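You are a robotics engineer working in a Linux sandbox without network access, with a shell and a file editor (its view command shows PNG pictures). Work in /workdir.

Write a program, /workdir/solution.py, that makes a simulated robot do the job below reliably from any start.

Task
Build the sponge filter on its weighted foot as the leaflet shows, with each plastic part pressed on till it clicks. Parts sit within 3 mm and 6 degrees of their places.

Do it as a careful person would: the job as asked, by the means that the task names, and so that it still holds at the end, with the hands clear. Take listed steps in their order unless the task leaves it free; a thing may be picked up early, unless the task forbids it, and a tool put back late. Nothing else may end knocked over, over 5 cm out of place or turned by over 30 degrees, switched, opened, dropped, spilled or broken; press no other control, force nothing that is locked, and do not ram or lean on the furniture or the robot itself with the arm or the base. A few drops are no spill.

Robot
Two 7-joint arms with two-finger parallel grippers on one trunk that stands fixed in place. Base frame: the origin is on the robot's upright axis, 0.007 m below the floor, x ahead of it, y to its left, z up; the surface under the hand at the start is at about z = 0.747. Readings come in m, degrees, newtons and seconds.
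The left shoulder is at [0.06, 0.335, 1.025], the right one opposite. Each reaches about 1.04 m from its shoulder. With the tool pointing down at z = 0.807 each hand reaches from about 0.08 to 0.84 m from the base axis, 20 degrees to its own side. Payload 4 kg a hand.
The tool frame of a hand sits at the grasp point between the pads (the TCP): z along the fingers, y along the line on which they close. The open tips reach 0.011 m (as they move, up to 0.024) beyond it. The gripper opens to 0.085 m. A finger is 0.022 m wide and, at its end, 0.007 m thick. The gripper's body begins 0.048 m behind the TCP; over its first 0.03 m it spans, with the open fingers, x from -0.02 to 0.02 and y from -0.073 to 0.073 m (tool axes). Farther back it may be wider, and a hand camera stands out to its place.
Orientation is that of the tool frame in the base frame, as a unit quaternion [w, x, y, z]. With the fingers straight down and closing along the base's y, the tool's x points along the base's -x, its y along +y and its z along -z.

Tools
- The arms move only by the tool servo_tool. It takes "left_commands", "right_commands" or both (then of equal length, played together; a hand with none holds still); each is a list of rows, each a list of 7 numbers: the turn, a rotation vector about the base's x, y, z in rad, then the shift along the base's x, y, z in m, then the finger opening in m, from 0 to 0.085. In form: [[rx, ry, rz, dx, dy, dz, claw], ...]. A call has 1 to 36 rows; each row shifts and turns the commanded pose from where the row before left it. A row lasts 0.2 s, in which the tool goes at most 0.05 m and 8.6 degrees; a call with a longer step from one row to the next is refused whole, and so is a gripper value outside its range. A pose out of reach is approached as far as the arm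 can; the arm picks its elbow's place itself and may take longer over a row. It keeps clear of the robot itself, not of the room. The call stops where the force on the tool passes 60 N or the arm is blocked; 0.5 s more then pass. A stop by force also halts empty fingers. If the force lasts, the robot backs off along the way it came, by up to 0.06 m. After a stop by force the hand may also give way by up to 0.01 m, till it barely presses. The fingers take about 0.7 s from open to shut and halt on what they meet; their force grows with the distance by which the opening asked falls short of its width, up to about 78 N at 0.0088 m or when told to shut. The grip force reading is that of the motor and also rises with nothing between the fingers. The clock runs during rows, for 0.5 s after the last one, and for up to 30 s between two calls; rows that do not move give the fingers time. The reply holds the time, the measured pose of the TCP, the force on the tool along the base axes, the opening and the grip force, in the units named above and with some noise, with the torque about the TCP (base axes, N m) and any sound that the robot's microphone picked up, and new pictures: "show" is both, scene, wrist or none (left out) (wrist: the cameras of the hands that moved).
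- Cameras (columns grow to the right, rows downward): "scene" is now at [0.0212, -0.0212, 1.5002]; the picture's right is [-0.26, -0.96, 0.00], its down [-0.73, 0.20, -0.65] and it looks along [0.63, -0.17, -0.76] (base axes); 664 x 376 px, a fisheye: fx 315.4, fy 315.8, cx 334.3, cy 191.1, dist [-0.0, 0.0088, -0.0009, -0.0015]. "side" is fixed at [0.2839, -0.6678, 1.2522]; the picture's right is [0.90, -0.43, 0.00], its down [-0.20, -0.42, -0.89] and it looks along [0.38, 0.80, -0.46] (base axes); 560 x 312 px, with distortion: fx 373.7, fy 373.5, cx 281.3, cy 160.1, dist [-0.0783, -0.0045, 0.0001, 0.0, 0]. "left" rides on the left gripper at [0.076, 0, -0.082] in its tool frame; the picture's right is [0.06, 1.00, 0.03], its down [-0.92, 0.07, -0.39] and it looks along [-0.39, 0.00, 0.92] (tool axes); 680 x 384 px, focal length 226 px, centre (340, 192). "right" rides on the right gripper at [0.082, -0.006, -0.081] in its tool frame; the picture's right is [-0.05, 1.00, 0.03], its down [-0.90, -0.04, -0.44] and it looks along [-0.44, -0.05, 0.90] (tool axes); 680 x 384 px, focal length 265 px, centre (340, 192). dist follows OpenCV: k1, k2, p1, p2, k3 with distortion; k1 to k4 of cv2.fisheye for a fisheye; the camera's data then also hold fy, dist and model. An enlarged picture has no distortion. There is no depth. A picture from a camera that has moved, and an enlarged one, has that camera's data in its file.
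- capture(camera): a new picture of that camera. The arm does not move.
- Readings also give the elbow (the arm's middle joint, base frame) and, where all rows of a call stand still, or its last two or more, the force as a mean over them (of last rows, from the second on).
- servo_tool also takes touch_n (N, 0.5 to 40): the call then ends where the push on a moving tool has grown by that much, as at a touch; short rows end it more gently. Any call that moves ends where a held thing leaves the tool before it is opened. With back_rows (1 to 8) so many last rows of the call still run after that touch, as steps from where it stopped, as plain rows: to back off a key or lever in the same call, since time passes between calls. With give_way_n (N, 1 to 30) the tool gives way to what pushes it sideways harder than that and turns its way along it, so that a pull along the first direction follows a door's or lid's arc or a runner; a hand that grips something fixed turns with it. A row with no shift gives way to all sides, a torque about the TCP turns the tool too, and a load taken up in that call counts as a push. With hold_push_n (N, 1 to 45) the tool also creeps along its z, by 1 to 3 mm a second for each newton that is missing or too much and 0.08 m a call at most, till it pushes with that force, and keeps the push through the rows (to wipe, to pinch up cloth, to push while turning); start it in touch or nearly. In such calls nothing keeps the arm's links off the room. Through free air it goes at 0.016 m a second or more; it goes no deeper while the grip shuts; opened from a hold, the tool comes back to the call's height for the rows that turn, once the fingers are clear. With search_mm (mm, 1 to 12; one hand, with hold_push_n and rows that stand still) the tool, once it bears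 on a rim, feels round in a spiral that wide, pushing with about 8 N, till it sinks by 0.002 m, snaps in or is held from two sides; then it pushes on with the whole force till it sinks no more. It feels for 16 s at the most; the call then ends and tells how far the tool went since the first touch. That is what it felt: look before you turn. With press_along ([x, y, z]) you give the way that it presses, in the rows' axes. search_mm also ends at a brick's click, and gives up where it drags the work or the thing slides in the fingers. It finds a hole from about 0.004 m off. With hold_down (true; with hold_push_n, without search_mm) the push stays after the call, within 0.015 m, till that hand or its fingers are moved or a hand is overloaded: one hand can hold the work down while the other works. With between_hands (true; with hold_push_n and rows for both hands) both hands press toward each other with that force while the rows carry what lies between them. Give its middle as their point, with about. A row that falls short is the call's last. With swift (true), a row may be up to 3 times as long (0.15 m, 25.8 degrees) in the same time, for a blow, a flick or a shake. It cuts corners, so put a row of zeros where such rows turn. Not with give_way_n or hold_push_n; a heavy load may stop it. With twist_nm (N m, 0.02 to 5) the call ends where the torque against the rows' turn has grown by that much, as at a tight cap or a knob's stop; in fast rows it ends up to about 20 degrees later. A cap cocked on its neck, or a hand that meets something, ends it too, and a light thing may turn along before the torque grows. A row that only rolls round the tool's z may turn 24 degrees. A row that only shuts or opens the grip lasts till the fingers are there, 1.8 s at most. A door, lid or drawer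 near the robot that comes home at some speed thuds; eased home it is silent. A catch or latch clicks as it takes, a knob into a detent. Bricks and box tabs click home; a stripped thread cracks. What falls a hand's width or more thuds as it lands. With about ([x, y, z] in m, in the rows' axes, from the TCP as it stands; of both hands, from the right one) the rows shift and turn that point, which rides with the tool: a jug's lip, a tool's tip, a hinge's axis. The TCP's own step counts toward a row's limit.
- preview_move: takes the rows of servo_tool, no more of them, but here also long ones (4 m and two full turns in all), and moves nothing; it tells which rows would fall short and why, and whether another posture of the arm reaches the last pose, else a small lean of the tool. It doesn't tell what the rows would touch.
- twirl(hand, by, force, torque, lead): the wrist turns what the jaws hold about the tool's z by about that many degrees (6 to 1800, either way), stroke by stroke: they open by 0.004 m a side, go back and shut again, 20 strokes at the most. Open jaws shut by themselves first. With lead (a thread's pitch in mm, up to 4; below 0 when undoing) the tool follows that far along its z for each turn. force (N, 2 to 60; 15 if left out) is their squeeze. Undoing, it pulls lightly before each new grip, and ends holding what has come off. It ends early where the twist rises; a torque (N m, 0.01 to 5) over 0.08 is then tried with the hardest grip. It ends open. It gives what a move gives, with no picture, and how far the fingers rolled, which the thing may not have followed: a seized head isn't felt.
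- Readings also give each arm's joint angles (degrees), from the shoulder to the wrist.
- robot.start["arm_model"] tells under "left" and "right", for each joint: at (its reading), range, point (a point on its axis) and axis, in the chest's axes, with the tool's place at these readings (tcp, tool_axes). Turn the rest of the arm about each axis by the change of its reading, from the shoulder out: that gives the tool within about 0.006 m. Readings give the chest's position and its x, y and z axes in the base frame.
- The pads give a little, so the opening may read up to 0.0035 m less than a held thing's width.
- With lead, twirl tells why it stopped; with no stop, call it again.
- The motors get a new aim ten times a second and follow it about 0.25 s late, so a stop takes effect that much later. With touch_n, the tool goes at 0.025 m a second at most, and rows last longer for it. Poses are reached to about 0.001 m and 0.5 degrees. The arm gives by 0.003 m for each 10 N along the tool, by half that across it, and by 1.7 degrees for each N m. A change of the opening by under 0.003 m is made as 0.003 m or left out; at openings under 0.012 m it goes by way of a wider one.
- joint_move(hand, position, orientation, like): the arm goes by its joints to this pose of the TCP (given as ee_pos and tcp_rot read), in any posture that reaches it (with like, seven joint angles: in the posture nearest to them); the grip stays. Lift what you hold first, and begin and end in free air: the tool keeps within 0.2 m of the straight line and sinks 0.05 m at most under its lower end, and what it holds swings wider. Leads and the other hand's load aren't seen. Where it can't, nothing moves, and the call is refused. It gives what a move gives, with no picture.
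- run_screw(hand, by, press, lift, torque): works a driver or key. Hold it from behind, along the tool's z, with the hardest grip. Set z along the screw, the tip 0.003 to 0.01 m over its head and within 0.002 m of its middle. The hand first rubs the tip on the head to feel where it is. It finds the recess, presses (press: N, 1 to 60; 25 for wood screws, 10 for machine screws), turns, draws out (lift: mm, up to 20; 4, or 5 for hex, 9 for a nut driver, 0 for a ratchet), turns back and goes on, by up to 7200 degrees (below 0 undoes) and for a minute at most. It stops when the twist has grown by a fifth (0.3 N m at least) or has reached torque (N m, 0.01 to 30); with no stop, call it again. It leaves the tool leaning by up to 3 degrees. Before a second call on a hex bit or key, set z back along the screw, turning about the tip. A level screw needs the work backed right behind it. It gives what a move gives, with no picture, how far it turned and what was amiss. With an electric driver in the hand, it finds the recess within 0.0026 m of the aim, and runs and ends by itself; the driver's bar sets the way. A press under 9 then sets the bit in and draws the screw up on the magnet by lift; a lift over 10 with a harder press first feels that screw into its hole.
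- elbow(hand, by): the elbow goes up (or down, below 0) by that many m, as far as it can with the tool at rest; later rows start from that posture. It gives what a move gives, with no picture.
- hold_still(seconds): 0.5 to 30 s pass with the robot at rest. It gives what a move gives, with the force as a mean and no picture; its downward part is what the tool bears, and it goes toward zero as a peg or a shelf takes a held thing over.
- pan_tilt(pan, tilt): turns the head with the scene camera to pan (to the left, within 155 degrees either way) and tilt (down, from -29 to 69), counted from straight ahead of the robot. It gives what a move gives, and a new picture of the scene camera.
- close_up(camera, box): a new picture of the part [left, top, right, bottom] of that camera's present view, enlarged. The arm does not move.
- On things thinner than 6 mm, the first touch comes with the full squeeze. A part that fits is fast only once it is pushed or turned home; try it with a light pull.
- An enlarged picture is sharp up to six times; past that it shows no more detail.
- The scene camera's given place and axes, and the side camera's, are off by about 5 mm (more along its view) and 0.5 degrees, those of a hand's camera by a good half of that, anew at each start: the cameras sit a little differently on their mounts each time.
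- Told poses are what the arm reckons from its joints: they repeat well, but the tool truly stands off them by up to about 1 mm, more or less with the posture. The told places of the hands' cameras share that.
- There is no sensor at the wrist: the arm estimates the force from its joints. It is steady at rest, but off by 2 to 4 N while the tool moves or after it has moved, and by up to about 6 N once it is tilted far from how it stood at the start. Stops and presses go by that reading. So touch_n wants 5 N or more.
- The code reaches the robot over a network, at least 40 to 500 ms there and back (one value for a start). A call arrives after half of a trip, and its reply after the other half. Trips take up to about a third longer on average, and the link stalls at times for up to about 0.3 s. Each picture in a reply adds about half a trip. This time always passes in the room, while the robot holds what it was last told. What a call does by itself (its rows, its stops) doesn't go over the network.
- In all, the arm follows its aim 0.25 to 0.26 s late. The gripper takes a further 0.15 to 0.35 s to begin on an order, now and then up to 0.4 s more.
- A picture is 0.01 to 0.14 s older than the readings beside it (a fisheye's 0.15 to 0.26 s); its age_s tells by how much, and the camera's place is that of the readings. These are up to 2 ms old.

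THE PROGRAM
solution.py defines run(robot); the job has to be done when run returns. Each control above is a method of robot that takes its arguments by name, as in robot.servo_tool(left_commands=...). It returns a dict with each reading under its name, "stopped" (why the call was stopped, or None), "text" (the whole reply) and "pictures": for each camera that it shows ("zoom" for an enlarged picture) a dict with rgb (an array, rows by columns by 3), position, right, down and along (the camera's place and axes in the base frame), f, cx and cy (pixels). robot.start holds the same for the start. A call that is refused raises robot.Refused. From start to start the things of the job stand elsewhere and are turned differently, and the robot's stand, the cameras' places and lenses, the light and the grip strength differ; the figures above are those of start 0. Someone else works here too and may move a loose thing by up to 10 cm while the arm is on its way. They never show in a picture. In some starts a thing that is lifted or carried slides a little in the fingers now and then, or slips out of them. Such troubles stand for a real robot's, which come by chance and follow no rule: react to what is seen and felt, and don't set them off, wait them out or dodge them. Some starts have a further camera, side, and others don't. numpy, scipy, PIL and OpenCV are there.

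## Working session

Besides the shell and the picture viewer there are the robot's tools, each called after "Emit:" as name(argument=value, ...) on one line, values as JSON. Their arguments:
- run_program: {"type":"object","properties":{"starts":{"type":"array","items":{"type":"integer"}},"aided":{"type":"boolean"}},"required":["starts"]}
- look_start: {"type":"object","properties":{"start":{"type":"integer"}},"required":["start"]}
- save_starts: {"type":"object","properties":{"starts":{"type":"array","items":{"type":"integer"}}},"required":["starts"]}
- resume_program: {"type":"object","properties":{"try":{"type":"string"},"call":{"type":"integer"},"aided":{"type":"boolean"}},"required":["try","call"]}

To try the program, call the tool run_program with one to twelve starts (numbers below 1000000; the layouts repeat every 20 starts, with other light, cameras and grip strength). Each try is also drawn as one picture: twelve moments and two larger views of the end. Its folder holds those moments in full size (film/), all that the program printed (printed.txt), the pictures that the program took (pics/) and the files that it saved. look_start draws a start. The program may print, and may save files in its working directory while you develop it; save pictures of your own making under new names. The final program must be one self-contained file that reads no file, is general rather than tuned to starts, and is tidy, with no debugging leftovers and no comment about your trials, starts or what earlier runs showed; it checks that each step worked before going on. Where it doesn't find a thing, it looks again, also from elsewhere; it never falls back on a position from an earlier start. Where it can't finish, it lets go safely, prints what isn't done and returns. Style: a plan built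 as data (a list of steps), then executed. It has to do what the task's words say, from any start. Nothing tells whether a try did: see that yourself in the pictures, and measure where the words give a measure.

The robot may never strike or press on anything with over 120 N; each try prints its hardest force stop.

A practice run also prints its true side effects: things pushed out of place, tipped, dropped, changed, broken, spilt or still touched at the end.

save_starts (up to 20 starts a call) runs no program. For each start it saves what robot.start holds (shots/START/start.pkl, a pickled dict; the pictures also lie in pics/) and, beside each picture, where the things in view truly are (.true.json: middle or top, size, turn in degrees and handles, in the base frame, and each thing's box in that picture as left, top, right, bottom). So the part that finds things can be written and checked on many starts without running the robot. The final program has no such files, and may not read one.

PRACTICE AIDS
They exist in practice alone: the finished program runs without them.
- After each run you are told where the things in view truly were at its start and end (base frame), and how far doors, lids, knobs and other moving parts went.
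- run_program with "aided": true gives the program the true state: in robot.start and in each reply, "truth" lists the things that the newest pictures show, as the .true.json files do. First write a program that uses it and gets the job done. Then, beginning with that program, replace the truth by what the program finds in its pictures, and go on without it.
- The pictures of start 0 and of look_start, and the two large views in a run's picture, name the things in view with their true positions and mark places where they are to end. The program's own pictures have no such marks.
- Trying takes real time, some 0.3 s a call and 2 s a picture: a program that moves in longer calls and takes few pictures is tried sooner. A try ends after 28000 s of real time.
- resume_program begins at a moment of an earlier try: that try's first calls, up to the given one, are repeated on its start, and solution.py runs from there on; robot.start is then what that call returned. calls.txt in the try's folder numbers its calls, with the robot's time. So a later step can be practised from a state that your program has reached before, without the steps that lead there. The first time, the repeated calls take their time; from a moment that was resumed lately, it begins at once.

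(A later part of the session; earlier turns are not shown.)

```bash
cd /workdir && cat dev/src/70_*.py dev/src/80_*.py
```

```text
# ---------------------------------------------------------------- choosing a grasp

MOUNTING_SLANTS = 30, 45, 55, 65, 75, 83, 90, 100
ANY_SLANTS = range(-180, 180, 15)
GRIP_DEPTHS = 2, 3, 4, 5, 6, 7, 8, 10, 12, 15, 18
WORKING_HEADING = 50


@dataclass
class Grasp:
    """The hand takes the part from its pose to its goal; hold is the tool's pose in the part's frame."""

    cost: float
    hand: Hand
    part: Thing
    pose: Pose
    hold: Pose
    width: float
    opening: float
    goal: Pose

    @property
    def tool(self):
        return self.pose @ self.hold


def holds(pinch, slants):
    """Turns of the tool in the part's frame, each with places for the TCP and how poorly the pads bear there."""
    heights, depths = grid(np.arange(pinch.low - 4, pinch.high + 7, 2.0), GRIP_DEPTHS).T[..., None]
    along = np.linspace(pinch.low, pinch.high, 60) - heights
    for slant in slants:
        inward = depths + along * np.cos(np.radians(slant))
        bearing = (abs(along * np.sin(np.radians(slant))) < 10.5) & (inward > 1.5) & (inward < 36)
        length, depth = bearing.mean(1) * (pinch.high - pinch.low), (inward * bearing).sum(1) / bearing.sum(1).clip(1)
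        costs = 8 * (1 - length / 18).clip(0) ** 2 + 10 * (1 - depth / 12).clip(0) ** 2
        for azimuth in pinch.azimuths:
            R = pinch.frame.R @ pointing(azimuth, slant)
            places = pinch.frame @ (heights * MM * Z) + (depths * MM - finger_reach(pinch.width * MM)) * R[:, 2]
            yield R, places[length > 4], costs[length > 4]


def crowding(relief, rest_of_relief, width, opening, R, places):
    """How cramped a hand, turned by R, is at each place as it closes from the opening to the width (both in mm).

    The rest of the relief is what is left of it without the part. Where the hand would touch, the cost is infinite.
    """
    fingers, body, closed = (shape.skin @ R.T for shape in (*gripper(opening)[:2], gripper(width)[0]))
    costs = np.full(len(places), np.inf)
    tight = relief.clearance(fingers, places, 2)
    free = tight > 0.7 * MM
    if free.any():
        easy, bulk = relief.clearance(fingers, places[free], 5), relief.clearance(body, places[free], 8)
        closing = rest_of_relief.clearance(closed, places[free], 2)
        costs[free] = np.where((bulk > 3 * MM) & (closing > 0.4 * MM), 2 * (easy < 0) + (1 - bulk / 0.02).clip(0)
                               + (1 - np.minimum(tight[free], closing) / (3 * MM)).clip(0), np.inf)
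    return costs


def alike_poses(part, pose):
    """The poses in which the part looks the same; a round part is spun so that its -x is its upper side."""
    poses = [pose, pose @ part.end_for_end] if part.reversible else [pose]
    if not part.round:
        return poses
    return [Pose(turn(Z, heading_of(pose.z)) @ turn(Y, angle_between(Z, pose.z)), pose.p) for pose in poses]


def forward_of(tool):
    """The level direction in which a hand with its camera on top faces."""
    return unit(level_part(tool.x + tool.z))


def plan_grasp(scene, hands, part, poses, slants, goals_from, rise, tried, facing=None):
    """The best grasp that takes the part from one of these poses to one of its goals, entered from this far above; or None.

    Grasps like those that were tried on it before count as worse, and so do those that don't face as asked.
    """
    relief, rest_of_relief = scene.relief(), scene.relief(without=part)
    picks = []
    for hand, pose, pinch in itertools.product(hands, poses, part.pinches):
        for R, places, costs in holds(pinch, slants):
            tool = pose @ Pose(R, places.mean(0))
            if tool.z[2] > -0.15 or abs(tool.y[2]) > 0.55:
                continue
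            strain = 0.5 * hand.arm.strain(tool, tool.shifted(0.07 * Z)) + 15 * tool.y[2] ** 2
            strain += sum(grasp.part is part and grasp.hand is hand and turn_between(grasp.tool, tool) < 35 for grasp in tried) ** 2
            strain += 0 if facing is None else (angle_between(forward_of(tool), facing) / 10) ** 2
            for spare, extra in ((14, 0), (8, 1)) if strain < np.inf else ():
                gaps = round(pinch.width), round(pinch.width) + spare
                total = costs + strain + extra + crowding(relief, rest_of_relief, *gaps, tool.R, pose @ places)
                if total.min() < np.inf:
                    picks.append((total.min(), hand, pose, pinch, gaps, R, places[total < np.inf], total[total < np.inf]))
    grasps = []
    for least, hand, pose, pinch, gaps, R, places, costs in sorted(picks, key=first):
        if any(grasp.cost < least + 0.5 for grasp in grasps):
            break
        for goal in goals_from(pose):
            tool = goal @ Pose(R, places.mean(0))
            aside = heading_of(forward_of(tool)) + hand.outward * WORKING_HEADING
            if abs(aside) < 100 and abs(tool.y[2]) < 0.55:
                strain = (0.5 * hand.arm.strain(tool, tool.shifted(rise * Z)) + (aside / 30) ** 2 + 2 * tool.z[2] ** 2
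                          + (turn_between(pose, goal) / 150) ** 2)
                if strain < np.inf:
                    total = costs + strain + crowding(rest_of_relief, rest_of_relief, *gaps, tool.R, goal @ places)
                    grasp = Grasp(total.min(), hand, part, pose, Pose(R, places[total.argmin()]),
                                  pinch.width * MM, gaps[1] * MM, goal)
                    if grasp.cost + hand.arm.strain(grasp.tool, grasp.tool.shifted(0.07 * Z), goal @ grasp.hold) < np.inf:
                        grasps.append(grasp)
    return min(grasps, key=attrgetter("cost"), default=None)
# ---------------------------------------------------------------- looking round

HEAD_TILT = 47
HEAD_TILES = (0.17, 0.65), (-0.25, 0.21), (-0.72, -0.21)


def shift_in(picture, shape, pose, slack, colour=None):
    """By how much, across the line of sight, the picture shows the shape off this pose."""
    middle, pixel = pose @ shape.middle, max(shape.reach / 90, 0.4 * MM)
    ray = unit(middle - picture.camera.p)
    aside = unit(np.cross(ray, picture.camera.y))
    offsets = offsets_within((slack, slack), pixel) @ [aside, np.cross(ray, aside)]
    return search(shape, [replace(picture, doubt=0)], middle, [pose.R], offsets, colour, pixel)[0][1].p - pose.p


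class Surveyor:
    """Keeps the scene up to date with the cameras of the head and of the hands."""

    def __init__(self, link, scene, hands):
        self.link, self.scene, self.hands = link, scene, hands
        self.head_correction = Pose()

    def begin(self):
        """Find the leaflet, the foot and the table's height. Tells the order of the rings."""
        scene = self.scene
        if not scene.foot:
            for hand in self.hands:
                hand.calibrate()
            self.link.call("pan_tilt", pan=0, tilt=HEAD_TILT)
            self.locate_leaflet()
            sighting = self.locate(FOOT)
            scene.foot = Pose(p=scene.measured[FOOT].p)
            scene.level = scene.foot.p[2]
            scene.forget(FOOT)
            if sighting.eye[0] < WORK_AREA[0][0]:
                seen = sighting.middle_when(FOOT, scene.foot.R, scene.level)
                self.head_correction = Pose(p=scene.foot @ FOOT.shape.middle - seen)
        picture = self.locate_leaflet()
        return read_ring_order(picture, scene.leaflet)

    def head_view(self):
        for hand in self.hands:
            hand.park()
        return View(self.link, "scene", self.head_correction, self.scene.bare, screens=self.hands[0].screens(), doubt=0.7 * MM)

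    def views_ahead(self):
        yield self.head_view()
        for hand in self.hands:
            hand.travel(Pose(pointing(-15 * hand.outward, 80), (0.6, 0.25 * hand.outward, 1.0)))
            yield hand.view(MM)

    def locate_leaflet(self):
        """Find the leaflet and give a close-up of it."""
        scene = self.scene
        places = grid(spaced(0.6, 1.05, 0.008), spaced(-0.45, 0.45, 0.008), [scene.level])
        for view in self.views_ahead():
            pose = find_leaflet(view.close_up(grid((0.7, 1.1), (-0.55, 0.55), (scene.level, scene.level + 0.2))), places)
            if pose:
                picture = view.around(pose @ LEAFLET.middle, 0.28)
                scene.leaflet = fitted_leaflet(picture, pose)
                return picture
        raise Setback("the leaflet is not to be seen")

    def overviews(self, wanted):
        """Sightings of the wanted thing: twice from the head, which notes all else too, then from one place after another."""
        scene = self.scene
        for count in (1, 3):
            view = self.head_view()
            table = TableMap([view.close_up(grid((0.4, 0.7, 1.0), tile, [scene.level])) for tile in HEAD_TILES], scene.level)
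            if scene.foot:
                scene.follow_filter(table.chart)
            yield scene.take_in(table)[wanted][:count]
        for point in grid((0.6, 0.8, 0.45), (-0.2, 0.2, 0, -0.45, 0.45), [scene.level]):
            hand = self.hand_for(point)
            with suppress(Setback):
                hand.look_at(point, heading_of(point - hand.arm.shoulder), 60, distance=0.32)
                table = TableMap([hand.view(MM).whole.behind(*scene.screens())], scene.level)
                yield table.sightings(wanted)[:1]

    def hand_for(self, point):
        return min(self.hands, key=lambda hand: np.linalg.norm(point - hand.arm.shoulder))

    def locate(self, thing):
        """Find the thing, and measure it and what stands near it. Gives the sighting that led to it."""
        scene, tried = self.scene, []
        for sightings in self.overviews(thing):
            for sighting in sightings:
                if sighting.score > 0.35 and sum(np.linalg.norm(sighting.pose.p - place) < 0.03 for place in tried) < 2:
                    tried.append(sighting.pose.p)
                    if self.measure(thing, sighting):
                        for other in scene.neighbours(thing, 0.06):
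                            if other not in scene.measured and scene.foot:
                                self.measure(other, scene.sighted[other][0])
                        return sighting
        raise Setback(f"the {thing.name} is not to be found")

    def measure(self, thing, sighting):
        """Look at a sighted thing from two sides. Tells whether it is there."""
        scene, point = self.scene, sighting.pose @ thing.shape.middle
        scene.sighted[thing] = [sighting]
        hand, wholes, close_ups = self.hand_for(point), [], []
        try:
            for swing in (35, -35):
                hand.look_at(point, heading_of(point - hand.arm.shoulder) + swing * hand.outward, 55,
                             unlike=wholes[0].camera.p if wholes else None)
                view = hand.view(1.5 * MM)
                wholes.append(view.whole.behind(*scene.screens()))
                close_ups.append(view.around(point, thing.shape.reach + 0.025).behind(*scene.screens()))
        except Setback:
            return False
        if not scene.measure(thing, close_ups):
            return False
        for other in scene.neighbours(thing, 0.12) if scene.foot else ():
            middle = scene.sighted[other][0].pose @ other.shape.middle
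            if other not in scene.measured and all(angle_between(middle - p.camera.p, p.camera.z) < 50 for p in wholes):
                scene.measure(other, wholes)
        return True

    def look_again(self, hand, part, pose):
        """The pose of a part that the hand is about to take, as its camera now sees it."""
        picture = hand.view(0.7 * MM).around(pose @ part.shape.middle, part.shape.reach + 0.012)
        picture = picture.behind(*self.scene.screens(without=part))
        guesses = pose, pose.shifted(shift_in(picture, part.shape, pose, 8 * MM, part.colour))
        sure, pose = best_fit(part, guesses, [picture], shift=3 * MM, swing=1)
        if sure < 0.3:
            raise Setback(f"the {part.name} is no longer where it was")
        return pose


class Watcher:
    """A free hand that looks on at a step from across the heading of the working hand, and keeps off that hand's way."""

    def __init__(self, scene, hand, step, across=None, way=()):
        self.scene, self.hand, self.step, self.way = scene, hand, step, way
        self.heading = -hand.outward * WORKING_HEADING if across is None else across - hand.outward * 115
        self.take_place()

    def take_place(self, unlike=None):
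        """Go where the filter is in view, see that it stands where it did, and bring the view to agree with its place."""
        scene, shape, before, worker = self.scene, self.scene.filter_shape(), self.scene.foot.p, self.hand.other
        self.hand.look_at(before + self.step.mouth * Z, self.heading, 25, 0.24, unlike, 36, self.way)
        self.view = view = self.hand.view(0.7 * MM)
        held = [(worker.load.part.shape, worker.pose @ worker.load.pose)] if worker.load else []
        if not scene.follow_filter(replace(view.whole.behind(*held), doubt=MM)) or np.linalg.norm(scene.foot.p - before) > 0.012:
            raise Setback("the filter is not where it was")
        picture = replace(view.around(scene.foot @ shape.middle, shape.reach + 0.015).behind(*held), doubt=0.01 * MM)
        rough = scene.foot.shifted(shift_in(picture, shape, scene.foot, 0.01))
        view.correction = view.correction.shifted(scene.foot.p - refine([Fit(shape, rough, MM, 0.01)], [picture])[0].pose.p)

    def pictures(self, points):
        """Close-ups of these points and of the filter's top, from here and from a second place."""
        points = np.vstack([points, self.scene.top + grid((-0.03, 0.03), (-0.03, 0.03), (-0.035, 0))])
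        picture = replace(self.view.close_up(points), screens=self.hand.screens())
        self.take_place(unlike=picture.camera.p)
        return [picture, self.view.close_up(points)]

    def part_near(self, guesses, pictures, **doubts):
        """The pose of the part near one of the guesses, fitted together with the filter's top; None if it isn't there."""
        scene, socket, part = self.scene, self.scene.socket, self.step.part
        in_view = [picture.behind(*scene.screens()) for picture in pictures]
        sure, pose = best_fit(part, guesses, in_view, **doubts)
        if sure < (0.3 if colour_share(part, pose, in_view) > 0.25 else 0.48):
            return None
        rest = [(scene.filter_shape(without=socket), scene.foot)] if socket is not FOOT else []
        top, fit = refine([Fit(socket.shape, scene.foot @ scene.built[socket], 0.1 * MM, np.array([0.3, 0.3, 5])),
                           Fit(part.shape, pose, **doubts)], [picture.behind(*rest) for picture in pictures], 1.2 * MM)
        return fit.pose.shifted(scene.top - top.pose @ (socket.shape.height * Z))

    def measure_load(self):
        """See how the part sits in the working hand, in such a way that its place against the filter comes out true."""
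        hand, part = self.hand.other, self.step.part
        shape, tool, held = part.shape, hand.pose, hand.pose @ hand.load.pose
        middle = held @ shape.middle
        points = middle + 1.4 * (held @ shape.corners - middle)
        others, own = self.pictures(points), hand.view(2 * MM).close_up(points)
        in_view = [picture.behind(*self.scene.screens()) for picture in (own, *others)]
        turns = [turn(tool.y, angle) @ held.R for angle in spaced(-30, 30, np.degrees(1.2 * MM / shape.reach))]
        offsets = offsets_within((0.012, 0.004, 0.012), 0.6 * MM) @ tool.R.T
        hits = [hit for drop in (0, 0.018) for hit in search(shape, in_view, middle - drop * Z, turns, offsets, part.colour, 0.6 * MM)]
        guesses = best_poses(hits, 3)
        own = replace(own.shifted(-shift_in(own, shape, guesses[0], 3 * MM, part.colour)), doubt=MM)
        pose = self.part_near(guesses, [own, *others], shift=5 * MM, swing=np.array([0.5, 10, 0.5]), axes=tool.R)
        if pose is None:
            hand.check_load()
            raise Setback(f"the {part.name} sits badly in the fingers")
        hand.load.pose = tool.inverse @ pose

    def inspect(self):
        """The pose of the part on the foot; None if it isn't on the filter."""
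        scene, step, part, shape = self.scene, self.step, self.step.part, self.step.part.shape
        self.take_place()
        span = np.vstack([circle(shape.radius + 0.005, z, 8) for z in (step.seat - 0.01, step.mouth + shape.height)])
        pictures = self.pictures(scene.foot @ span)
        in_view = [picture.behind(*scene.screens()) for picture in pictures]
        offsets = offsets_within((0.003, 0.003, 0.007), 0.5 * MM)
        hits = [search(shape, in_view, scene.foot @ shape.middle + height * Z, part.turns(*UPRIGHT), offsets, part.colour, 0.6 * MM)[0]
                for height in spaced(step.seat, step.mouth, 0.012)]
        pose = self.part_near(best_poses(hits, 3), pictures, swing=10)
        return pose and scene.foot.inverse @ pose
```

```bash
cd /workdir && cat dev/src/90_*.py; cat dev/debug.py
```

```text
# ---------------------------------------------------------------- building

ATTEMPTS = 6
TURN_OVERS = 3
HOVER = 4 * MM
ENTRY = 5 * MM
HOME_WITHIN = 2.5 * MM
GENTLE_FORCE, CLICK_FORCE = 10, 50
PULL_FORCE, HOLD_FORCE = 60, 47


class Builder:
    def __init__(self, robot):
        self.link, self.scene = Link(robot), Scene()
        self.hands = left, right = [Hand(self.link, self.scene, side) for side in ("left", "right")]
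        left.other, right.other = right, left
        self.surveyor = Surveyor(self.link, self.scene, self.hands)
        self.tried, self.turn_overs = [], 0

    def persist(self, action):
        """Do the action; after a setback, free the hands and try it anew."""
        for attempts_left in reversed(range(ATTEMPTS)):
            try:
                return action()
            except Setback as setback:
                print(f"Setback: {setback}.")
                self.free_hands()
                if not attempts_left:
                    raise

    def free_hands(self):
        for hand in self.hands:
            with suppress(Setback):
                if hand.load:
                    hand.glide(hand.raised(hand.pose))
                    self.set_down(hand, hand.load.source)
            with suppress(Setback):
                if hand.load:
                    hand.feel_down_to(hand.pose.shifted((self.scene.level - hand.pose.p[2]) * Z))
                    self.let_go(hand)
                hand.glide(hand.raised(hand.pose))

    def withdraw(self):
        for hand in self.hands * 2:
            with suppress(Setback):
                hand.park()

    def perform(self, step):
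        """Put the step's part on, and see and hear that it is home. Tells whether it is.

        If it sits home and yet won't click, and the part under it could be on by its wrong end, it is taken off
        again, so that the step before can be done anew.
        """
        scene, part, clicks, onlooker = self.scene, step.part, None, None

        def attempt():
            nonlocal clicks, onlooker
            pose = onlooker and Watcher(scene, onlooker, step).inspect()
            if pose is None:
                onlooker = None
                grasp = self.turn_over(step) if part is scene.socket else self.fetch(step)
                clicks, onlooker = self.link.clicks, grasp.hand.other
                pose = self.mount(step, grasp)
            for pushes_left in reversed(range(3)):
                if pose is None:
                    raise Setback(f"the {part.name} is not on the filter")
                scene.measured[part], seated = scene.foot @ pose, pose.p[2] < step.seat + HOME_WITHIN
                if seated and (self.link.clicks > clicks or not step.clicks):
                    scene.add(step, pose)
                    return True
                if pushes_left:
                    pose = self.push(step, pose)
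            if not (seated and scene.socket.reversible and self.turn_overs < TURN_OVERS):
                raise Setback(f"the {part.name} does not go home")
            self.move_aside([part])
            self.turn_overs += 1
            return False

        return self.persist(attempt)

    # into the hand

    def mounting_grasp(self, step, hands, poses, facing=None):
        seats = [self.scene.foot @ Pose(turn(Z, yaw), step.seat * Z) for yaw in range(0, 360, 10)]
        return plan_grasp(self.scene, hands, step.part, poses, MOUNTING_SLANTS, lambda pose: seats,
                          step.mouth - step.seat + 0.03, self.tried, facing)

    def fetch(self, step):
        """Take the part in a grasp with which it can be put on. Where there is none, first make room."""
        scene, part = self.scene, step.part
        for _ in range(3):
            self.surveyor.locate(part)
            if grasp := self.mounting_grasp(step, self.hands, alike_poses(part, scene.measured[part])):
                self.pick(grasp)
                return grasp
            self.move_aside([part, *scene.neighbours(part, 0.06)])
        raise Setback(f"there is no way to take the {part.name}")

    def move_aside(self, parts):
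        """Set the first of these parts that can be taken down on a free spot."""
        scene = self.scene
        spots = scene.free_spots()
        for part in filter(scene.measured.get, parts):
            def goals_from(pose):
                tilt = angle_between(Z, pose.z)
                rests = [rest[0] for rest in part.rests] + [180] * part.reversible
                R = pose.tilted_to(min(rests, key=lambda rest: abs(rest - tilt)))
                return [part.shape.centred(turn(Z, yaw) @ R, spot + (part.shape.rest_height(R) + MM) * Z)
                        for spot in spots for yaw in range(0, 360, 30)]

            poses = alike_poses(part, scene.measured[part])
            if grasp := plan_grasp(scene, self.hands, part, poses, ANY_SLANTS, goals_from, 0.06, self.tried):
                self.pick(grasp)
                grasp.hand.load.source = grasp.goal
                return self.set_down(grasp.hand, grasp.goal)
        raise Setback(f"there is no room to take the {parts[0].name}")

    def take_hold(self, grasp):
        hand, part, tool = grasp.hand, grasp.part, grasp.tool
        self.tried.append(grasp)
        hand.grip(grasp.opening)
        rise = hand.raised(tool).p - tool.p
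        hand.travel(tool.shifted(rise))
        pose = self.surveyor.look_again(hand, part, grasp.pose)
        hand.glide((pose @ grasp.hold).shifted(rise))
        if not hand.feel_down_to(pose @ grasp.hold):
            raise Setback(f"something is in the way to the {part.name}")
        pose = self.surveyor.look_again(hand, part, pose)
        if not hand.is_at(pose @ grasp.hold, 6 * MM):
            raise Setback(f"the {part.name} is not between the fingers")
        hand.glide(Pose(hand.pose.R, pose @ grasp.hold.p))
        hand.grip(grasp.width - part.squeeze)
        hand.load = Load(part, grasp.hold.inverse, grasp.width, grasp.opening, hand.pose @ grasp.hold.inverse)

    def pick(self, grasp):
        hand = grasp.hand
        hand.other.park()
        self.take_hold(grasp)
        self.scene.forget(grasp.part)
        hand.glide(hand.raised(hand.pose))
        hand.check_load()

    def turn_over(self, step):
        """Pull the step's part off the filter, which the other hand holds down, to put it on by its other end.

        The nearer arm pulls, reaching straight out with its elbow to the side: that way its shoulder lifts the most.
        """
        scene, part = self.scene, step.part
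        hand = self.surveyor.hand_for(scene.foot.p)
        Watcher(scene, hand.other, step)
        facing = turn(Z, -22 * hand.outward) @ level_part(scene.foot.p - hand.arm.shoulder)
        grasp = self.mounting_grasp(step, [hand], [scene.foot @ scene.built[part] @ part.end_for_end], facing)
        if grasp is None:
            raise Setback(f"there is no way to turn the {part.name} over")
        hand.park()
        point = self.steady(hand.other, scene.fast[-2], heading_of(grasp.tool.z))
        try:
            hand.arm.swivel = 90 * hand.outward
            self.take_hold(grasp)
            hand.pull_off(point, PULL_FORCE, HOLD_FORCE)
            if hand.load:
                scene.remove_socket()
        finally:
            hand.arm.swivel = 0
            self.let_go(hand.other, 0.08)
        if not hand.load:
            raise Setback(f"the {part.name} does not come off")
        return grasp

    def steady(self, hand, part, across):
        """Take a part of the filter with a level hand, from across this heading. Gives the point between the pads."""
        pinch, pose = part.pinches[0], self.scene.foot @ self.scene.built[part]
        point, gap = pose @ ((pinch.low + pinch.high + 3) / 2 * MM * Z), pinch.width + 20
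        turns = [pointing(across - apart * hand.outward, 90) for apart in range(95, 180, 10)]
        _, tool = self.easiest_stance([hand], turns, gap, point, 0.012 * Z)
        hand.grip(gap * MM)
        hand.travel(hand.raised(tool))
        if not hand.feel_down_to(tool):
            raise Setback(f"something is in the way to the {part.name}")
        hand.grip(0)
        hand.load = Load(part, tool.inverse @ pose, pinch.width * MM, gap * MM, pose)
        return point

    def set_down(self, hand, pose):
        tool = pose @ hand.load.pose.inverse
        hand.travel(hand.raised(tool))
        hand.feel_down_to(tool)
        self.scene.measured[hand.load.part] = hand.pose @ hand.load.pose
        self.let_go(hand)

    def let_go(self, hand, back=0.045):
        """Open the fingers and draw them back from the part, then up."""
        opening, hand.load = hand.load.opening, None
        hand.grip(opening)
        hand.glide(hand.pose.shifted(0.005 * Z - back * hand.pose.z))
        hand.glide(hand.raised(hand.pose))

    # from the hand onto the filter

    def approach(self, step, hand, tool):
        """Bring the hand into free air over this pose at the filter. Gives the other hand as its watcher."""
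        way = [tool.shifted(height * Z) @ hand.points() for height in (step.seat - step.mouth, 0, 0.05)]
        hand.travel(hand.raised(tool))
        return Watcher(self.scene, hand.other, step, heading_of(forward_of(tool)), way)

    def mount(self, step, grasp):
        """Put the held part on and press it home. Gives its pose on the foot as it is then seen."""
        hand, scene = grasp.hand, self.scene
        for attempts_left in reversed(range(4)):
            try:
                watcher = self.enter(step, hand, grasp.goal.R)
                break
            except Setback:
                if not (hand.load and attempts_left):
                    raise
                hand.glide(hand.raised(hand.pose))
        end = (hand.pose @ hand.load.pose).p
        depth = end[2] - scene.foot.p[2] - step.seat
        if step.clicks:
            hand.press(end, depth + 3 * MM, CLICK_FORCE, clench=True)
        else:
            hand.press(end, depth - 0.5 * MM, GENTLE_FORCE)
        scene.measured[step.part] = hand.pose @ hand.load.pose
        self.let_go(hand)
        return watcher.inspect()

    def enter(self, step, hand, R):
        """Bring the part, turned by R, in line with the filter and start it on. Gives the watcher."""
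        scene = self.scene

        def over():
            return Pose(R, scene.foot.p + (step.mouth + HOVER) * Z) @ hand.load.pose.inverse

        watcher = self.approach(step, hand, over())
        watcher.measure_load()
        home = over().shifted((step.seat - step.mouth) * Z)
        skin = gripper(round(hand.load.width / MM))[2].skin
        if scene.relief().clearance(skin @ home.R.T, home.p, 0)[0] < 0 or hand.arm.strain(home) == np.inf:
            raise Setback(f"the {step.part.name} has slid too far in the fingers")
        hand.glide(over().shifted(5 * MM * Z))
        for _ in range(4):
            hand.glide(over())
            watcher.measure_load()
            if hand.is_at(over(), 1.5 * MM):
                break
        else:
            raise Setback(f"the {step.part.name} does not come in line with the filter")
        hand.glide(over())
        clicks = self.link.clicks
        sunk = hand.press((hand.pose @ hand.load.pose).p, HOVER + ENTRY, GENTLE_FORCE)
        if sunk < HOVER + ENTRY / 2 and self.link.clicks == clicks:
            raise Setback(f"the {step.part.name} catches on the rim")
        return watcher

    def easiest_stance(self, hands, turns, gap, point, contact):
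        """The hand and the tool's pose that bring this contact on the tool to the point with the least strain."""
        relief, body = self.scene.relief(), gripper(gap)[1].skin
        tools = [Pose(R, point - R @ contact) for R in turns]
        stances = [(hand.arm.strain(tool, tool.shifted(0.04 * Z)), hand, tool) for hand in hands for tool in tools
                   if relief.clearance(body @ tool.R.T, tool.p, 8)[0] > 6 * MM]
        strain, hand, tool = min(stances, key=first, default=(np.inf, None, None))
        if strain == np.inf:
            raise Setback("there is no room for the hand at the filter")
        return hand, tool

    def push(self, step, pose):
        """Push the part down from above, a ring on both sides of the core. Gives its pose as it is then seen."""
        top = self.scene.foot @ pose @ (step.part.shape.height * Z)
        gap, slant, inset = (32, 60, 0) if step.part in RINGS else (0, 90, 0.015)
        contact = np.array([-0.011, 0, finger_reach(gap * MM) - inset])
        turns = [pointing(heading, slant) for heading in range(-90, 91, 10)]
        hand, tool = self.easiest_stance(self.hands, turns, gap, top + HOVER * Z, contact)
        hand.grip(gap * MM)
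        watcher = self.approach(step, hand, tool)
        hand.travel(hand.raised(tool))
        hand.feel_down_to(tool)
        hand.press(top, HOVER + pose.p[2] - step.seat + 5 * MM, CLICK_FORCE if step.clicks else GENTLE_FORCE)
        hand.glide(hand.raised(hand.pose))
        return watcher.inspect()


def run(robot):
    builder, plan, done = Builder(robot), build_plan(RINGS), 0
    try:
        plan = build_plan(builder.persist(builder.surveyor.begin))
        while done < len(plan):
            name = plan[done].part.name
            if builder.perform(plan[done]):
                print(f"The {name} is home.")
                done += 1
            else:
                print(f"The {name} does not click; the part under it is turned over.")
                done -= 1
        print("The sponge filter is built.")
    except Setback as setback:
        print(f"Stopped, as {setback}. Not done: {', '.join(step.part.name for step in plan[done:])}.")
    builder.withdraw()


# ================================================================ DEBUG (dev builds only)
import pickle, time, traceback
np.set_printoptions(precision=1, suppress=True, linewidth=200)
_LOG = open("log.txt", "w"); _S = dict(n=0, T={}, t=0, link=None, depth=0)
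_NAMES = {"weighted foot": "weighted filter foot"}
def log(*a): print("%6.1f" % _S["t"], *a, file=_LOG, flush=True)
def _draw(P, items, tag):
    im = (255 * np.clip(P.image * 150 / 255, 0, 1) ** .7).astype("uint8")[..., ::-1].copy()
    for s, pose in items:
        _, px, _ = P.outline(s, pose, 7 / P.scale(pose @ s.middle))
        for u in px: cv2.circle(im, tuple(np.round(u * 16).astype(int)), 12, (255, 0, 255), -1, cv2.LINE_AA, 4)
    return im
def _save(Ps, items, tag, extra=None):
    _S["n"] += 1; name = "d%03d_%s" % (_S["n"], tag.replace(" ", "_"))
    ims = [_draw(P, items, tag) for P in Ps]
    ims = [cv2.resize(im, (round(im.shape[1] * 384 / im.shape[0]), 384), interpolation=cv2.INTER_AREA) if len(ims) > 1 else im for im in ims]
    cv2.imwrite(name + ".jpg", np.hstack(ims))
    return name
def _raw(P): return dict(image=np.float16(P.image), camera=(P.camera.R, P.camera.p), f=P.f, centre=P.centre, doubt=P.doubt)
def _err(thing, pose):
    t = _S["T"].get(_NAMES.get(thing.name, thing.name))
    if thing in BOARDS and "tube board" in _S["T"]: t = min((v for k, v in _S["T"].items() if k.endswith("board")), key=lambda v: np.linalg.norm(v["centre"] - pose.p))
    return "" if t is None else "err%s tilt %.1f/%d" % ((pose @ thing.shape.middle - t["centre"]) / MM, angle_between(Z, pose.z), t["tilt"])
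def _rel(thing):
    T = _S["T"]; t = T.get(thing.name); f = T.get("weighted filter foot")
    return "" if not (t and f) else "TRUE%s %d foot%s %d" % ((np.array(t["centre"]) - f["centre"]) / MM + Z * (14 - t["size"][2] * 500), t["tilt"], f["centre"], f["tilt"])
def _wrap(owner, name, after=None, before=None):
    f = owner[name] if isinstance(owner, dict) else getattr(owner, name)
    def g(*a, **k):
        if before: before(*a, **k)
        t = time.process_time(); r = f(*a, **k); _S["dt"] = time.process_time() - t
        if after:
            try: after(r, *a, **k)
            except Exception: log("DEBUGERR", traceback.format_exc().splitlines()[-1])
        return r
    if isinstance(owner, dict): owner[name] = g
    else: setattr(owner, name, g)
def _call(r, s, name, **k):
    _S["t"] = r.get("time", _S["t"]) or _S["t"]
    for t in r.get("truth") or []: _S["T"][t["name"]] = t
    if r.get("stopped") or r.get("heard"): log("   !", name, str(r.get("stopped"))[:60], "heard", r.get("heard"))
    if name == "joint_move":
        d = np.abs(np.array(r[k["hand"] + "_joint angles"]) - k["like"]).max()
        log("   jm", k["hand"], np.round(k["position"] * 1000), np.round(k["like"]), "OFF %d" % d if d > 8 else "")
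    if name == "servo_tool" and _S.get("press"):
        h, p0 = _S["press"]; w = p0.way_to(h.pose)
        log("   pr", w[3:] / MM, np.degrees(w[:3]), h.reading("contact_force"), h.reading("finger_gap"), h.reading("gripper_force"))
_wrap(Link, "call", _call)
_init = Setback.__init__
def _sb(s, *a):
    _init(s, *a); log("SETBACK", *a); _S["sb"] = _S.get("sb", 0) + ("refused" not in a[0]) + 3 * ("to be found" in a[0])
    if _S["sb"] > _LIMIT: raise RuntimeError("too many setbacks")
_LIMIT = 12
Setback.__init__ = _sb
def _bf(r, thing, *a, **k): _S["merit"] = r[0]; _S["pose"] = r[1]
_wrap(globals(), "best_fit", _bf)
def _mp(r, thing, sighting, pictures, level):
    n = _save(pictures, [(thing.shape, _S["pose"])], "meas " + thing.name) if r is None or pictures[0].f > 300 or thing in BOARDS else ""
    log(" measured", thing.name, "%.2f" % _S["merit"], "NONE" if r is None else _err(thing, r), "%.1fs" % _S["dt"], n[:4])
_wrap(globals(), "measured_pose", _mp)
_wrap(globals(), "find_pegs", lambda r, *a: log(" pegs", len(r)))
def _ti(r, s, table):
    n = _save([table.chart], [(t.shape, v[0].pose) for t, v in r.items() if v] + s.screens(), "map")
    log(" map", " ".join("%s:%s" % (t.name.split()[-1][:4], "/".join("%.2f" % x.score for x in v[:2])) for t, v in r.items()).replace("0.", "."), "%.1fs" % _S["dt"], n[:4])
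_wrap(Scene, "take_in", _ti)
_wrap(Scene, "follow_filter", lambda r, s, P: log(" follow", r, s.foot.p / MM, "%.1fs" % _S["dt"], "" if r else _save([P], [(s.filter_shape(), s.foot)], "follow")))
_wrap(Hand, "calibrate", lambda r, s: log(" calib", s.side, s.camera_error.p / MM, np.degrees(rotation_vector(s.camera_error.R))))
def _state(scene):
    P = lambda p: p and (p.R, p.p); key = lambda t: (*PARTS, *BOARDS).index(t)
    return dict(level=scene.level, bare=scene.bare, clutter=np.float32(scene.clutter), foot=P(scene.foot), leaflet=P(scene.leaflet), built={key(t): P(p) for t, p in scene.built.items()},
                measured={key(t): P(p) for t, p in scene.measured.items()}, sighted={key(t): P(v[0].pose) for t, v in scene.sighted.items() if v}, pegs=[P(p) for v in scene.pegs.values() for p in v])
def _pg(g, scene, hands, part, *a):
    _S["n"] += 1; pickle.dump((_state(scene), PARTS.index(part)), open("d%03d_scene.pkl" % _S["n"], "wb"))
    if g is None: return log(" GRASP none", part.name, "%.1fs" % _S["dt"], _S["n"])
    t, u = g.pose @ g.hold, g.goal @ g.hold
    log(" GRASP", part.name, g.hand.side, "cost %.1f" % g.cost, "w %.0f/%.0f" % (g.width / MM, g.opening / MM), "in tool", g.hold.inverse.p / MM, "pick tilt %.0f roll %.0f place tilt %.0f hd %.0f" % (angle_between(t.z, -Z), 90 - angle_between(t.y, Z), angle_between(u.z, -Z), heading_of(forward_of(u))), "%.1fs" % _S["dt"], _S["n"])
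_wrap(globals(), "plan_grasp", _pg)
def _keep(r, *a, **k): _S["last"] = r
_wrap(View, "close_up", _keep)
_la = Surveyor.look_again
def _look(s, hand, part, pose):
    try: return _la(s, hand, part, pose)
    finally: log(" again %.2f" % _S["merit"], (_S["pose"] @ part.shape.middle - pose @ part.shape.middle) / MM, _err(part, _S["pose"]), _save([_S["last"]], [(part.shape, _S["pose"])], "again")[:4])
Surveyor.look_again = _look
def _rf(r, *a, **k): _S["fits"] = r
_wrap(globals(), "refine", _rf)
def _paf(r, s, guesses, pictures, *a, **k):
    sc = s.scene; part = s.step.part; pose = r or _S["pose"]; w = guesses[0].way_to(pose)
    n = _save([P.behind((sc.filter_shape(), sc.foot), (part.shape, pose)) for P in pictures], [(part.shape, pose), (sc.socket.shape, sc.foot @ sc.built[sc.socket])], "at " + part.name)
    log(" held" if "axes" in k else " INSPECT", "NONE" if r is None else "", "%.2f" % _S["merit"], "sup", np.round([f.support * 100 for f in _S["fits"]]), "d", w[3:] / MM, np.degrees(w[:3]), "rel", (pose @ part.shape.middle - part.shape.middle - sc.foot.p) / MM, _rel(part), "views", *("%.0f/%.0f" % (heading_of(sc.top - P.camera.p), 90 - angle_between(P.camera.p - sc.top, Z)) for P in pictures), n[:4])
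_wrap(Watcher, "part_near", _paf)
def _p0(s, *a, **k): _S["press"] = (s, s.pose)
def _p1(r, s, point, depth, force, *a, **k): _S["press"] = None; log(" pressed %.1f of %.1f" % (r / MM, depth / MM))
_wrap(Hand, "press", _p1, _p0)
_wrap(Hand, "check_load", None, lambda s: log(" check gap %.1f of %.1f asked %.1f F %.0f" % (s.reading("finger_gap") / MM, s.load.width / MM, s.opening / MM, s.reading("gripper_force"))))
_wrap(Builder, "turn_over", None, lambda s, step: log(" TURN OVER"))
_wrap(Builder, "perform", None, lambda s, step: log("=====", step.part.name))
_wrap(Builder, "push", None, lambda s, step, pose: log(" PUSH", step.part.name))
_run = run
def run(robot):
    t = time.time()
    try: _run(robot)
    except Exception: log("CRASH", "limit" if _S.get("sb", 0) > _LIMIT else traceback.format_exc()[-900:]); print("CRASH")
    log("END real %.0f cpu %.0f" % (time.time() - t, time.process_time()))
```

```bash
cd /workdir && dev/L 034_start36 ' pr | follow True| pegs |calib' | head -70; dev/L 034_start39 ' pr | follow True| pegs |calib' | head -60
```

```text
#### 034_start36
 3.7 jm left [454. 88. 997.] [-13. 14. -35. 113. -24. 35. 108.] 
 7.4 jm left [520. 300. 1080.] [9. -6. 1. 132. -82. -7. 77.] 
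 14.1 jm right [497. -67. 1026.] [-1. 13. -23. 108. -29. 33. 110.] 
 17.6 jm right [520. -300. 1080.] [9. -6. 1. 132. -82. -7. 78.] 
 27.2 jm left [360. 440. 1050.] [-19. -12. 1. 120. 0. 52. 0.] 
 32.2 jm right [360. -440. 1050.] [-19. -12. 1. 120. 0. 52. 0.] 
 32.2 map foot:.96/.60 spon:.97/.57 spon:1.12/.58 ring:.94/.38 core:1.26/.74 cap:1.02/.41 spou:.92/.67 tube:.88/.44 ston:1.11/.32 inle:.95/.48 boar:1.04/.99 boar:1.00/.99 4.2s d001
 42.4 jm left [558. 202. 943.] [15. 17. 1. 124. -36. -0. 3.] 
 45.7 jm left [515. 162. 830.] [49. 45. 0. 129. -72. -53. 6.] 
 54.6 jm left [565. 261. 830.] [-15. 46. 7. 122. 80. -57. -15.] 
 54.6 measured weighted foot 0.86 err[-0.6 0. 0.9] tilt 0.1/0 1.1s d002
 59.7 jm left [580. 502. 971.] [-9. 17. 10. 121. 42. -2. -10.] 
 63.2 jm left [360. 440. 1050.] [-2. -13. 14. 120. 5. 52. -6.] 
 63.2 ===== slotted core
 63.2 map spon:.99/.58 spon:1.17/.60 ring:.98/.39 core:1.26/1.09 cap:1.02/.38 spou:.94/.76 tube:.90/.45 ston:1.12 inle:.96/.49 boar:1.05/1.00 boar:1.01/1.00 4.0s d003
 73.4 jm right [595. -374. 995.] [14. 22. 4. 100. 40. 46. -60.] 
 77.2 jm right [718. 5. 862.] [47. 55. 6. 80. 79. 40. -121.] 
 81.1 jm right [731. -43. 859.] [32. 47. 14. 91. 83. -7. -89.] 
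 83.8 jm right [741. -106. 862.] [5. 53. 6. 86. 89. -47. -53.] 
 83.8 measured slotted core 0.70 err[0.9 -0.2 0.9] tilt 0.1/0 1.5s d004
 83.8 measured board 0.79 err[0.3 0. -3.6] tilt 0.0/0 0.9s d005
 83.8 measured air stone 0.72 err[0.9 0.6 0.3] tilt 0.0/0 1.0s 
 83.8 measured lift tube 0.62 err[-3. 1.6 -12.] tilt 79.3/90 1.6s 
 83.8 measured sponge cap 0.67 err[-0.3 0.6 0.3] tilt 0.2/0 1.4s 
 83.8 GRASP slotted core right cost 0.2 w 22/36 in tool [-55.1 -0. 27.6] pick tilt 75 roll -0 place tilt 75 hd 45 0.7s 6
 97.8 jm right [795. -41. 877.] [18. 59. -0. 96. 11. -50. -5.] 
 97.8 again 0.66 [0.6 -0.8 0.7] err[1.5 -1. 1.6] tilt 1.1/0 d007
 102.9 again 0.60 [0. -0.2 0.2] err[1.5 -1.2 1.8] tilt 1.1/0 d008
 107.5 check gap 21.6 of 21.6 asked 16.6 F 20
 109.0 jm right [749. 17. 887.] [24. 57. -0. 101. 9. -54. -3.] 
 111.1 jm right [615. 168. 853.] [36. 60. -6. 105. 6. -59. 3.] 
 115.5 jm left [710. 536. 1014.] [-15. 28. 9. 105. 54. -16. -13.] 
 119.7 jm left [597. 306. 810.] [-27. 68. 5. 91. 102. -84. -20.] 
 119.7 SETBACK there is no room to look from
 122.4 ! joint_move stopped (right hand): the held thing left the tool; the comm heard None
 122.4 jm right [615. 168. 853.] [36. 60. -6. 105. 6. -59. 3.] 
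 122.4 check gap 16.4 of 21.6 asked 16.6 F 0
 122.4 SETBACK the slotted core is not in the fingers
 127.9 jm left [554. 289. 810.] [-28. 65. 6. 120. 80. -81. 4.] 
 132.2 jm left [609. 290. 931.] [-31. 68. -5. 78. 109. -98. -32.] 
 135.4 jm left [665. 302. 810.] [-25. 92. -15. 22. 132. -109. -59.] 
 135.4 INSPECT NONE 0.09 sup [13.] d [-1.5 0.6 0.2] [1.2 1.7 0.] rel [-3.1 -1.7 10.6] TRUE[-61. -47. -30.] 101  views -56/38 -106/38 d009
 141.2 jm left [907. 390. 1194.] [-13. 40. 0. 71. 68. -28. -32.] 
 146.1 jm left [360. 440. 1050.] [-2. -13. 14. 120. 5. 52. -6.] 
 149.6 jm right [646. -195. 998.] [17. 20. 4. 113. 5. -0. -1.] 
 153.0 jm right [360. -440. 1050.] [-2. -13. 14. 120. 5. 52. -6.] 
 154.8 map spon:.99/.58 spon:1.17/.60 ring:.99/.36 core:1.09/.84 cap:1.03/.58 spou:.94/.76 tube:.90/.58 ston:1.12/.28 inle:.94/.48 boar:1.09/1.00 boar:1.01/1.00 4.1s d010
 164.6 jm right [890. -43. 878.] [25. 62. 5. 71. -25. -19. 15.] 
 164.6 SETBACK there is no room to look from
 169.4 jm right [360. -440. 1050.] [-2. -13. 14. 120. 5. 52. -6.] 
 169.4 map spon:.98/.58 spon:1.17/.60 ring:.97/.36 core:1.07/.84 cap:1.01/.59 spou:.96/.76 tube:.90/.58 ston:1.11 inle:.93/.49 boar:1.10/1.00 boar:1.00/1.00 3.6s d011
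 179.4 jm right [890. -42. 878.] [25. 62. 5. 71. -25. -19. 15.] 
 179.4 SETBACK there is no room to look from
 183.1 jm left [527. 169. 963.] [23. 12. 6. 125. -36. 6. 7.] 
 186.2 jm left [480. 127. 837.] [50. 37. 0. 130. -76. -40. 18.] 
 195.4 jm left [527. 217. 822.] [-12. 47. 7. 126. 79. -59. -9.] 
 195.4 measured slotted core 0.66 err[0.7 -1.2 -2.] tilt 98.5/101 1.2s d012
 195.4 GRASP slotted core left cost 7.1 w 22/36 in tool [-40.7 -0. 21.8] pick tilt 16 roll 0 place tilt 83 hd -30 0.6s 13
 202.1 jm right [360. -440. 1050.] [-2. -13. 14. 120. 5. 52. -6.] 
 208.8 jm left [555. 247. 868.] [7. 28. -10. 115. 40. 20. 70.] 
 210.8 jm left [567. 132. 816.] [25. 43. -7. 92. 29. 43. 90.] 
 210.8 again 0.75 [-1. 0.4 1.7] err[-0.3 -0.9 0.6] tilt 100.3/101 d014
 214.8 again 0.74 [-0. -0.2 0.4] err[-0.3 -1.1 0.9] tilt 100.7/101 d015
 219.7 check gap 21.6 of 21.6 asked 16.6 F 17
 225.0 jm left [512. 152. 885.] [-16. 29. -31. 128. 56. -10. 34.] 
 229.9 jm left [609. 185. 836.] [-13. 72. -13. 130. 36. -93. 23.] 
 234.1 jm right [684. -318. 990.] [5. 23. 7. 113. 36. -8. -10.] 
 237.8 jm right [570. 60. 860.] [13. 59. -0. 105. 67. -68. -15.] 
 239.7 jm right [571. 53. 810.] [12. 66. 0. 103. 66. -70. -11.] 
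#### 034_start39
 3.6 jm left [468. 60. 1027.] [-8. 13. -32. 108. -26. 38. 109.] 
 7.2 jm left [520. 300. 1080.] [9. -6. 1. 132. -82. -7. 77.] 
 13.9 jm right [489. -66. 1041.] [-4. 12. -26. 107. -29. 36. 111.] 
 17.3 jm right [520. -300. 1080.] [9. -6. 1. 132. -82. -7. 77.] 
 26.4 jm left [360. 440. 1050.] [-19. -12. 1. 120. 0. 52. 0.] 
 31.3 jm right [360. -440. 1050.] [-19. -12. 1. 120. 0. 52. 0.] 
 31.3 map foot:.79/.50 spon:1.17/1.16 spon:1.09/1.07 ring:1.04/.38 core:1.16/.69 cap:.89/.30 spou:.89/.52 tube:1.04/.36 ston:1.11/.43 inle:1.03/.51 boar:1.10/1.09 boar:.91/.91 4.4s d001
 40.9 jm left [603. 142. 977.] [16. 19. -3. 117. -38. -1. 11.] 
 44.3 jm left [531. 21. 818.] [53. 50. -6. 114. -76. -54. 21.] 
 49.2 jm left [686. 16. 888.] [27. 50. 1. 114. 1. -54. -1.] 
 53.9 jm left [589. 137. 818.] [0. 50. 7. 114. 78. -55. -21.] 
 53.9 measured weighted foot 0.74 err[-0.6 0.2 0.1] tilt 0.0/0 1.3s d002
 58.8 jm left [627. 436. 982.] [-2. 19. 9. 117. 42. -1. -13.] 
 62.2 jm left [360. 440. 1050.] [-2. -13. 14. 120. 5. 52. -6.] 
 62.2 ===== slotted core
 62.2 map spon:1.19/1.18 spon:1.08/.51 ring:1.04/.30 core:1.14/.69 cap:.90/.36 spou:.85/.52 tube:1.04/.51 ston:1.11/.41 inle:1.03/.53 boar:1.10/1.09 boar:.91/.91 4.1s d003
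 71.5 jm right [646. -195. 1027.] [10. 17. -3. 113. -42. 1. 18.] OFF 11
 74.9 jm right [627. -99. 865.] [39. 46. -7. 106. -83. -51. 36.] 
 78.5 jm right [630. -222. 866.] [14. 35. -9. 111. -95. -23. 82.] 
 81.0 jm right [641. -205. 826.] [-0. 40. -8. 109. -96. 10. 115.] 
 83.4 jm right [648. -213. 865.] [-15. 45. -7. 108. -95. 43. 148.] 
 83.4 measured slotted core 0.75 err[-0.5 -0.2 0.4] tilt 0.1/0 1.5s d004
 83.4 measured board 0.72 err[0.1 -0.3 -4.4] tilt 0.0/0 1.6s d005
 83.4 measured lift tube 0.75 err[-0.2 -0. -1.1] tilt 89.5/90 0.9s 
 83.4 measured air inlet 0.82 err[-0.7 -0.3 -0.6] tilt 90.6/90 0.7s 
 83.4 measured outlet spout 0.71 err[6.6 1.1 0.7] tilt 90.8/90 2.0s 
 83.4 measured sponge cap 0.76 err[-1. 0.7 -0.3] tilt 0.3/0 0.6s 
 83.4 GRASP slotted core right cost 0.2 w 22/36 in tool [-80.2 -0. 34.3] pick tilt 75 roll -0 place tilt 75 hd 50 0.9s 6
 96.7 jm right [601. -183. 829.] [3. 37. -8. 113. -82. 7. 111.] 
 99.2 jm right [620. -157. 933.] [21. 29. -10. 118. -68. -30. 75.] 
 103.8 jm right [706. -146. 888.] [3. 54. -12. 120. 9. -66. 9.] 
 103.8 again 0.68 [-0.4 -0.4 0.7] err[-0.9 -0.6 0.8] tilt 0.1/0 d007
 107.7 again 0.70 [-0.2 -0.1 -0.] err[-1. -0.7 0.8] tilt 0.1/0 d008
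 112.0 check gap 21.6 of 21.6 asked 16.6 F 43
 114.1 jm right [641. 23. 890.] [13. 54. -6. 113. 35. -61. -4.] 
 118.4 jm left [639. 474. 988.] [-11. 21. 7. 117. 47. -11. -9.] 
 122.4 jm left [565. 201. 885.] [-21. 54. 0. 114. 89. -74. -12.] 
 123.5 jm left [565. 208. 835.] [-21. 61. 0. 112. 88. -75. -7.] 
 123.5 SETBACK there is no room to look from
 126.2 jm right [641. 23. 890.] [18. 53. 0. 114. 35. -64. -8.] 
 126.2 SETBACK there is no room to look from
 129.0 jm right [641. 23. 890.] [18. 53. 0. 114. 35. -64. -8.] 
 129.0 SETBACK there is no room to look from
 131.8 jm right [641. 23. 890.] [18. 53. 0. 114. 35. -64. -8.] 
 131.8 SETBACK there is no room to look from
 137.0 jm right [706. -146. 877.] [12. 54. 0. 120. 10. -69. -2.] 
 146.9 jm left [539. 161. 819.] [-12. 65. 1. 131. 59. -84. 14.] 
 150.5 jm left [608. 174. 938.] [-17. 64. 0. 94. 92. -95. -20.] 
 153.8 jm left [677. 200. 819.] [-15. 85. -5. 36. 120. -100. -54.] 
 153.8 INSPECT NONE 0.18 sup [21.] d [0.2 -0.6 0.] [-0. 0.1 0.1] rel [2.1 -3.6 27.] TRUE[68. -173. 9.] 0  views -48/33 -98/33 d009
 159.1 jm left [886. 398. 1171.] [-8. 36. 6. 78. 61. -24. -30.] 
 163.7 jm left [360. 440. 1050.] [-2. -13. 14. 120. 5. 52. -6.] 
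 170.7 jm right [360. -440. 1050.] [-2. -13. 14. 120. 5. 52. -6.] 
 172.4 map spon:1.20/1.19 spon:1.09/.53 ring:1.05/.43 core:1.13/.69 cap:.91/.37 spou:.88/.52 tube:1.05/.51 ston:1.11/.43 inle:1.03/.53 boar:1.09/1.08 boar:.91/.91 3.8s d010
 180.6 jm right [640. -173. 1027.] [18. 17. 3. 113. -39. 1. 15.] 
 183.9 jm right [625. -98. 865.] [39. 46. -7. 106. -83. -51. 36.] 
 187.5 jm right [629. -221. 866.] [14. 35. -9. 111. -95. -23. 82.] 
 189.9 jm right [637. -205. 825.] [-0. 40. -7. 110. -95. 10. 115.] 
 192.4 jm right [646. -213. 865.] [-15. 45. -7. 109. -95. 43. 148.] 
```

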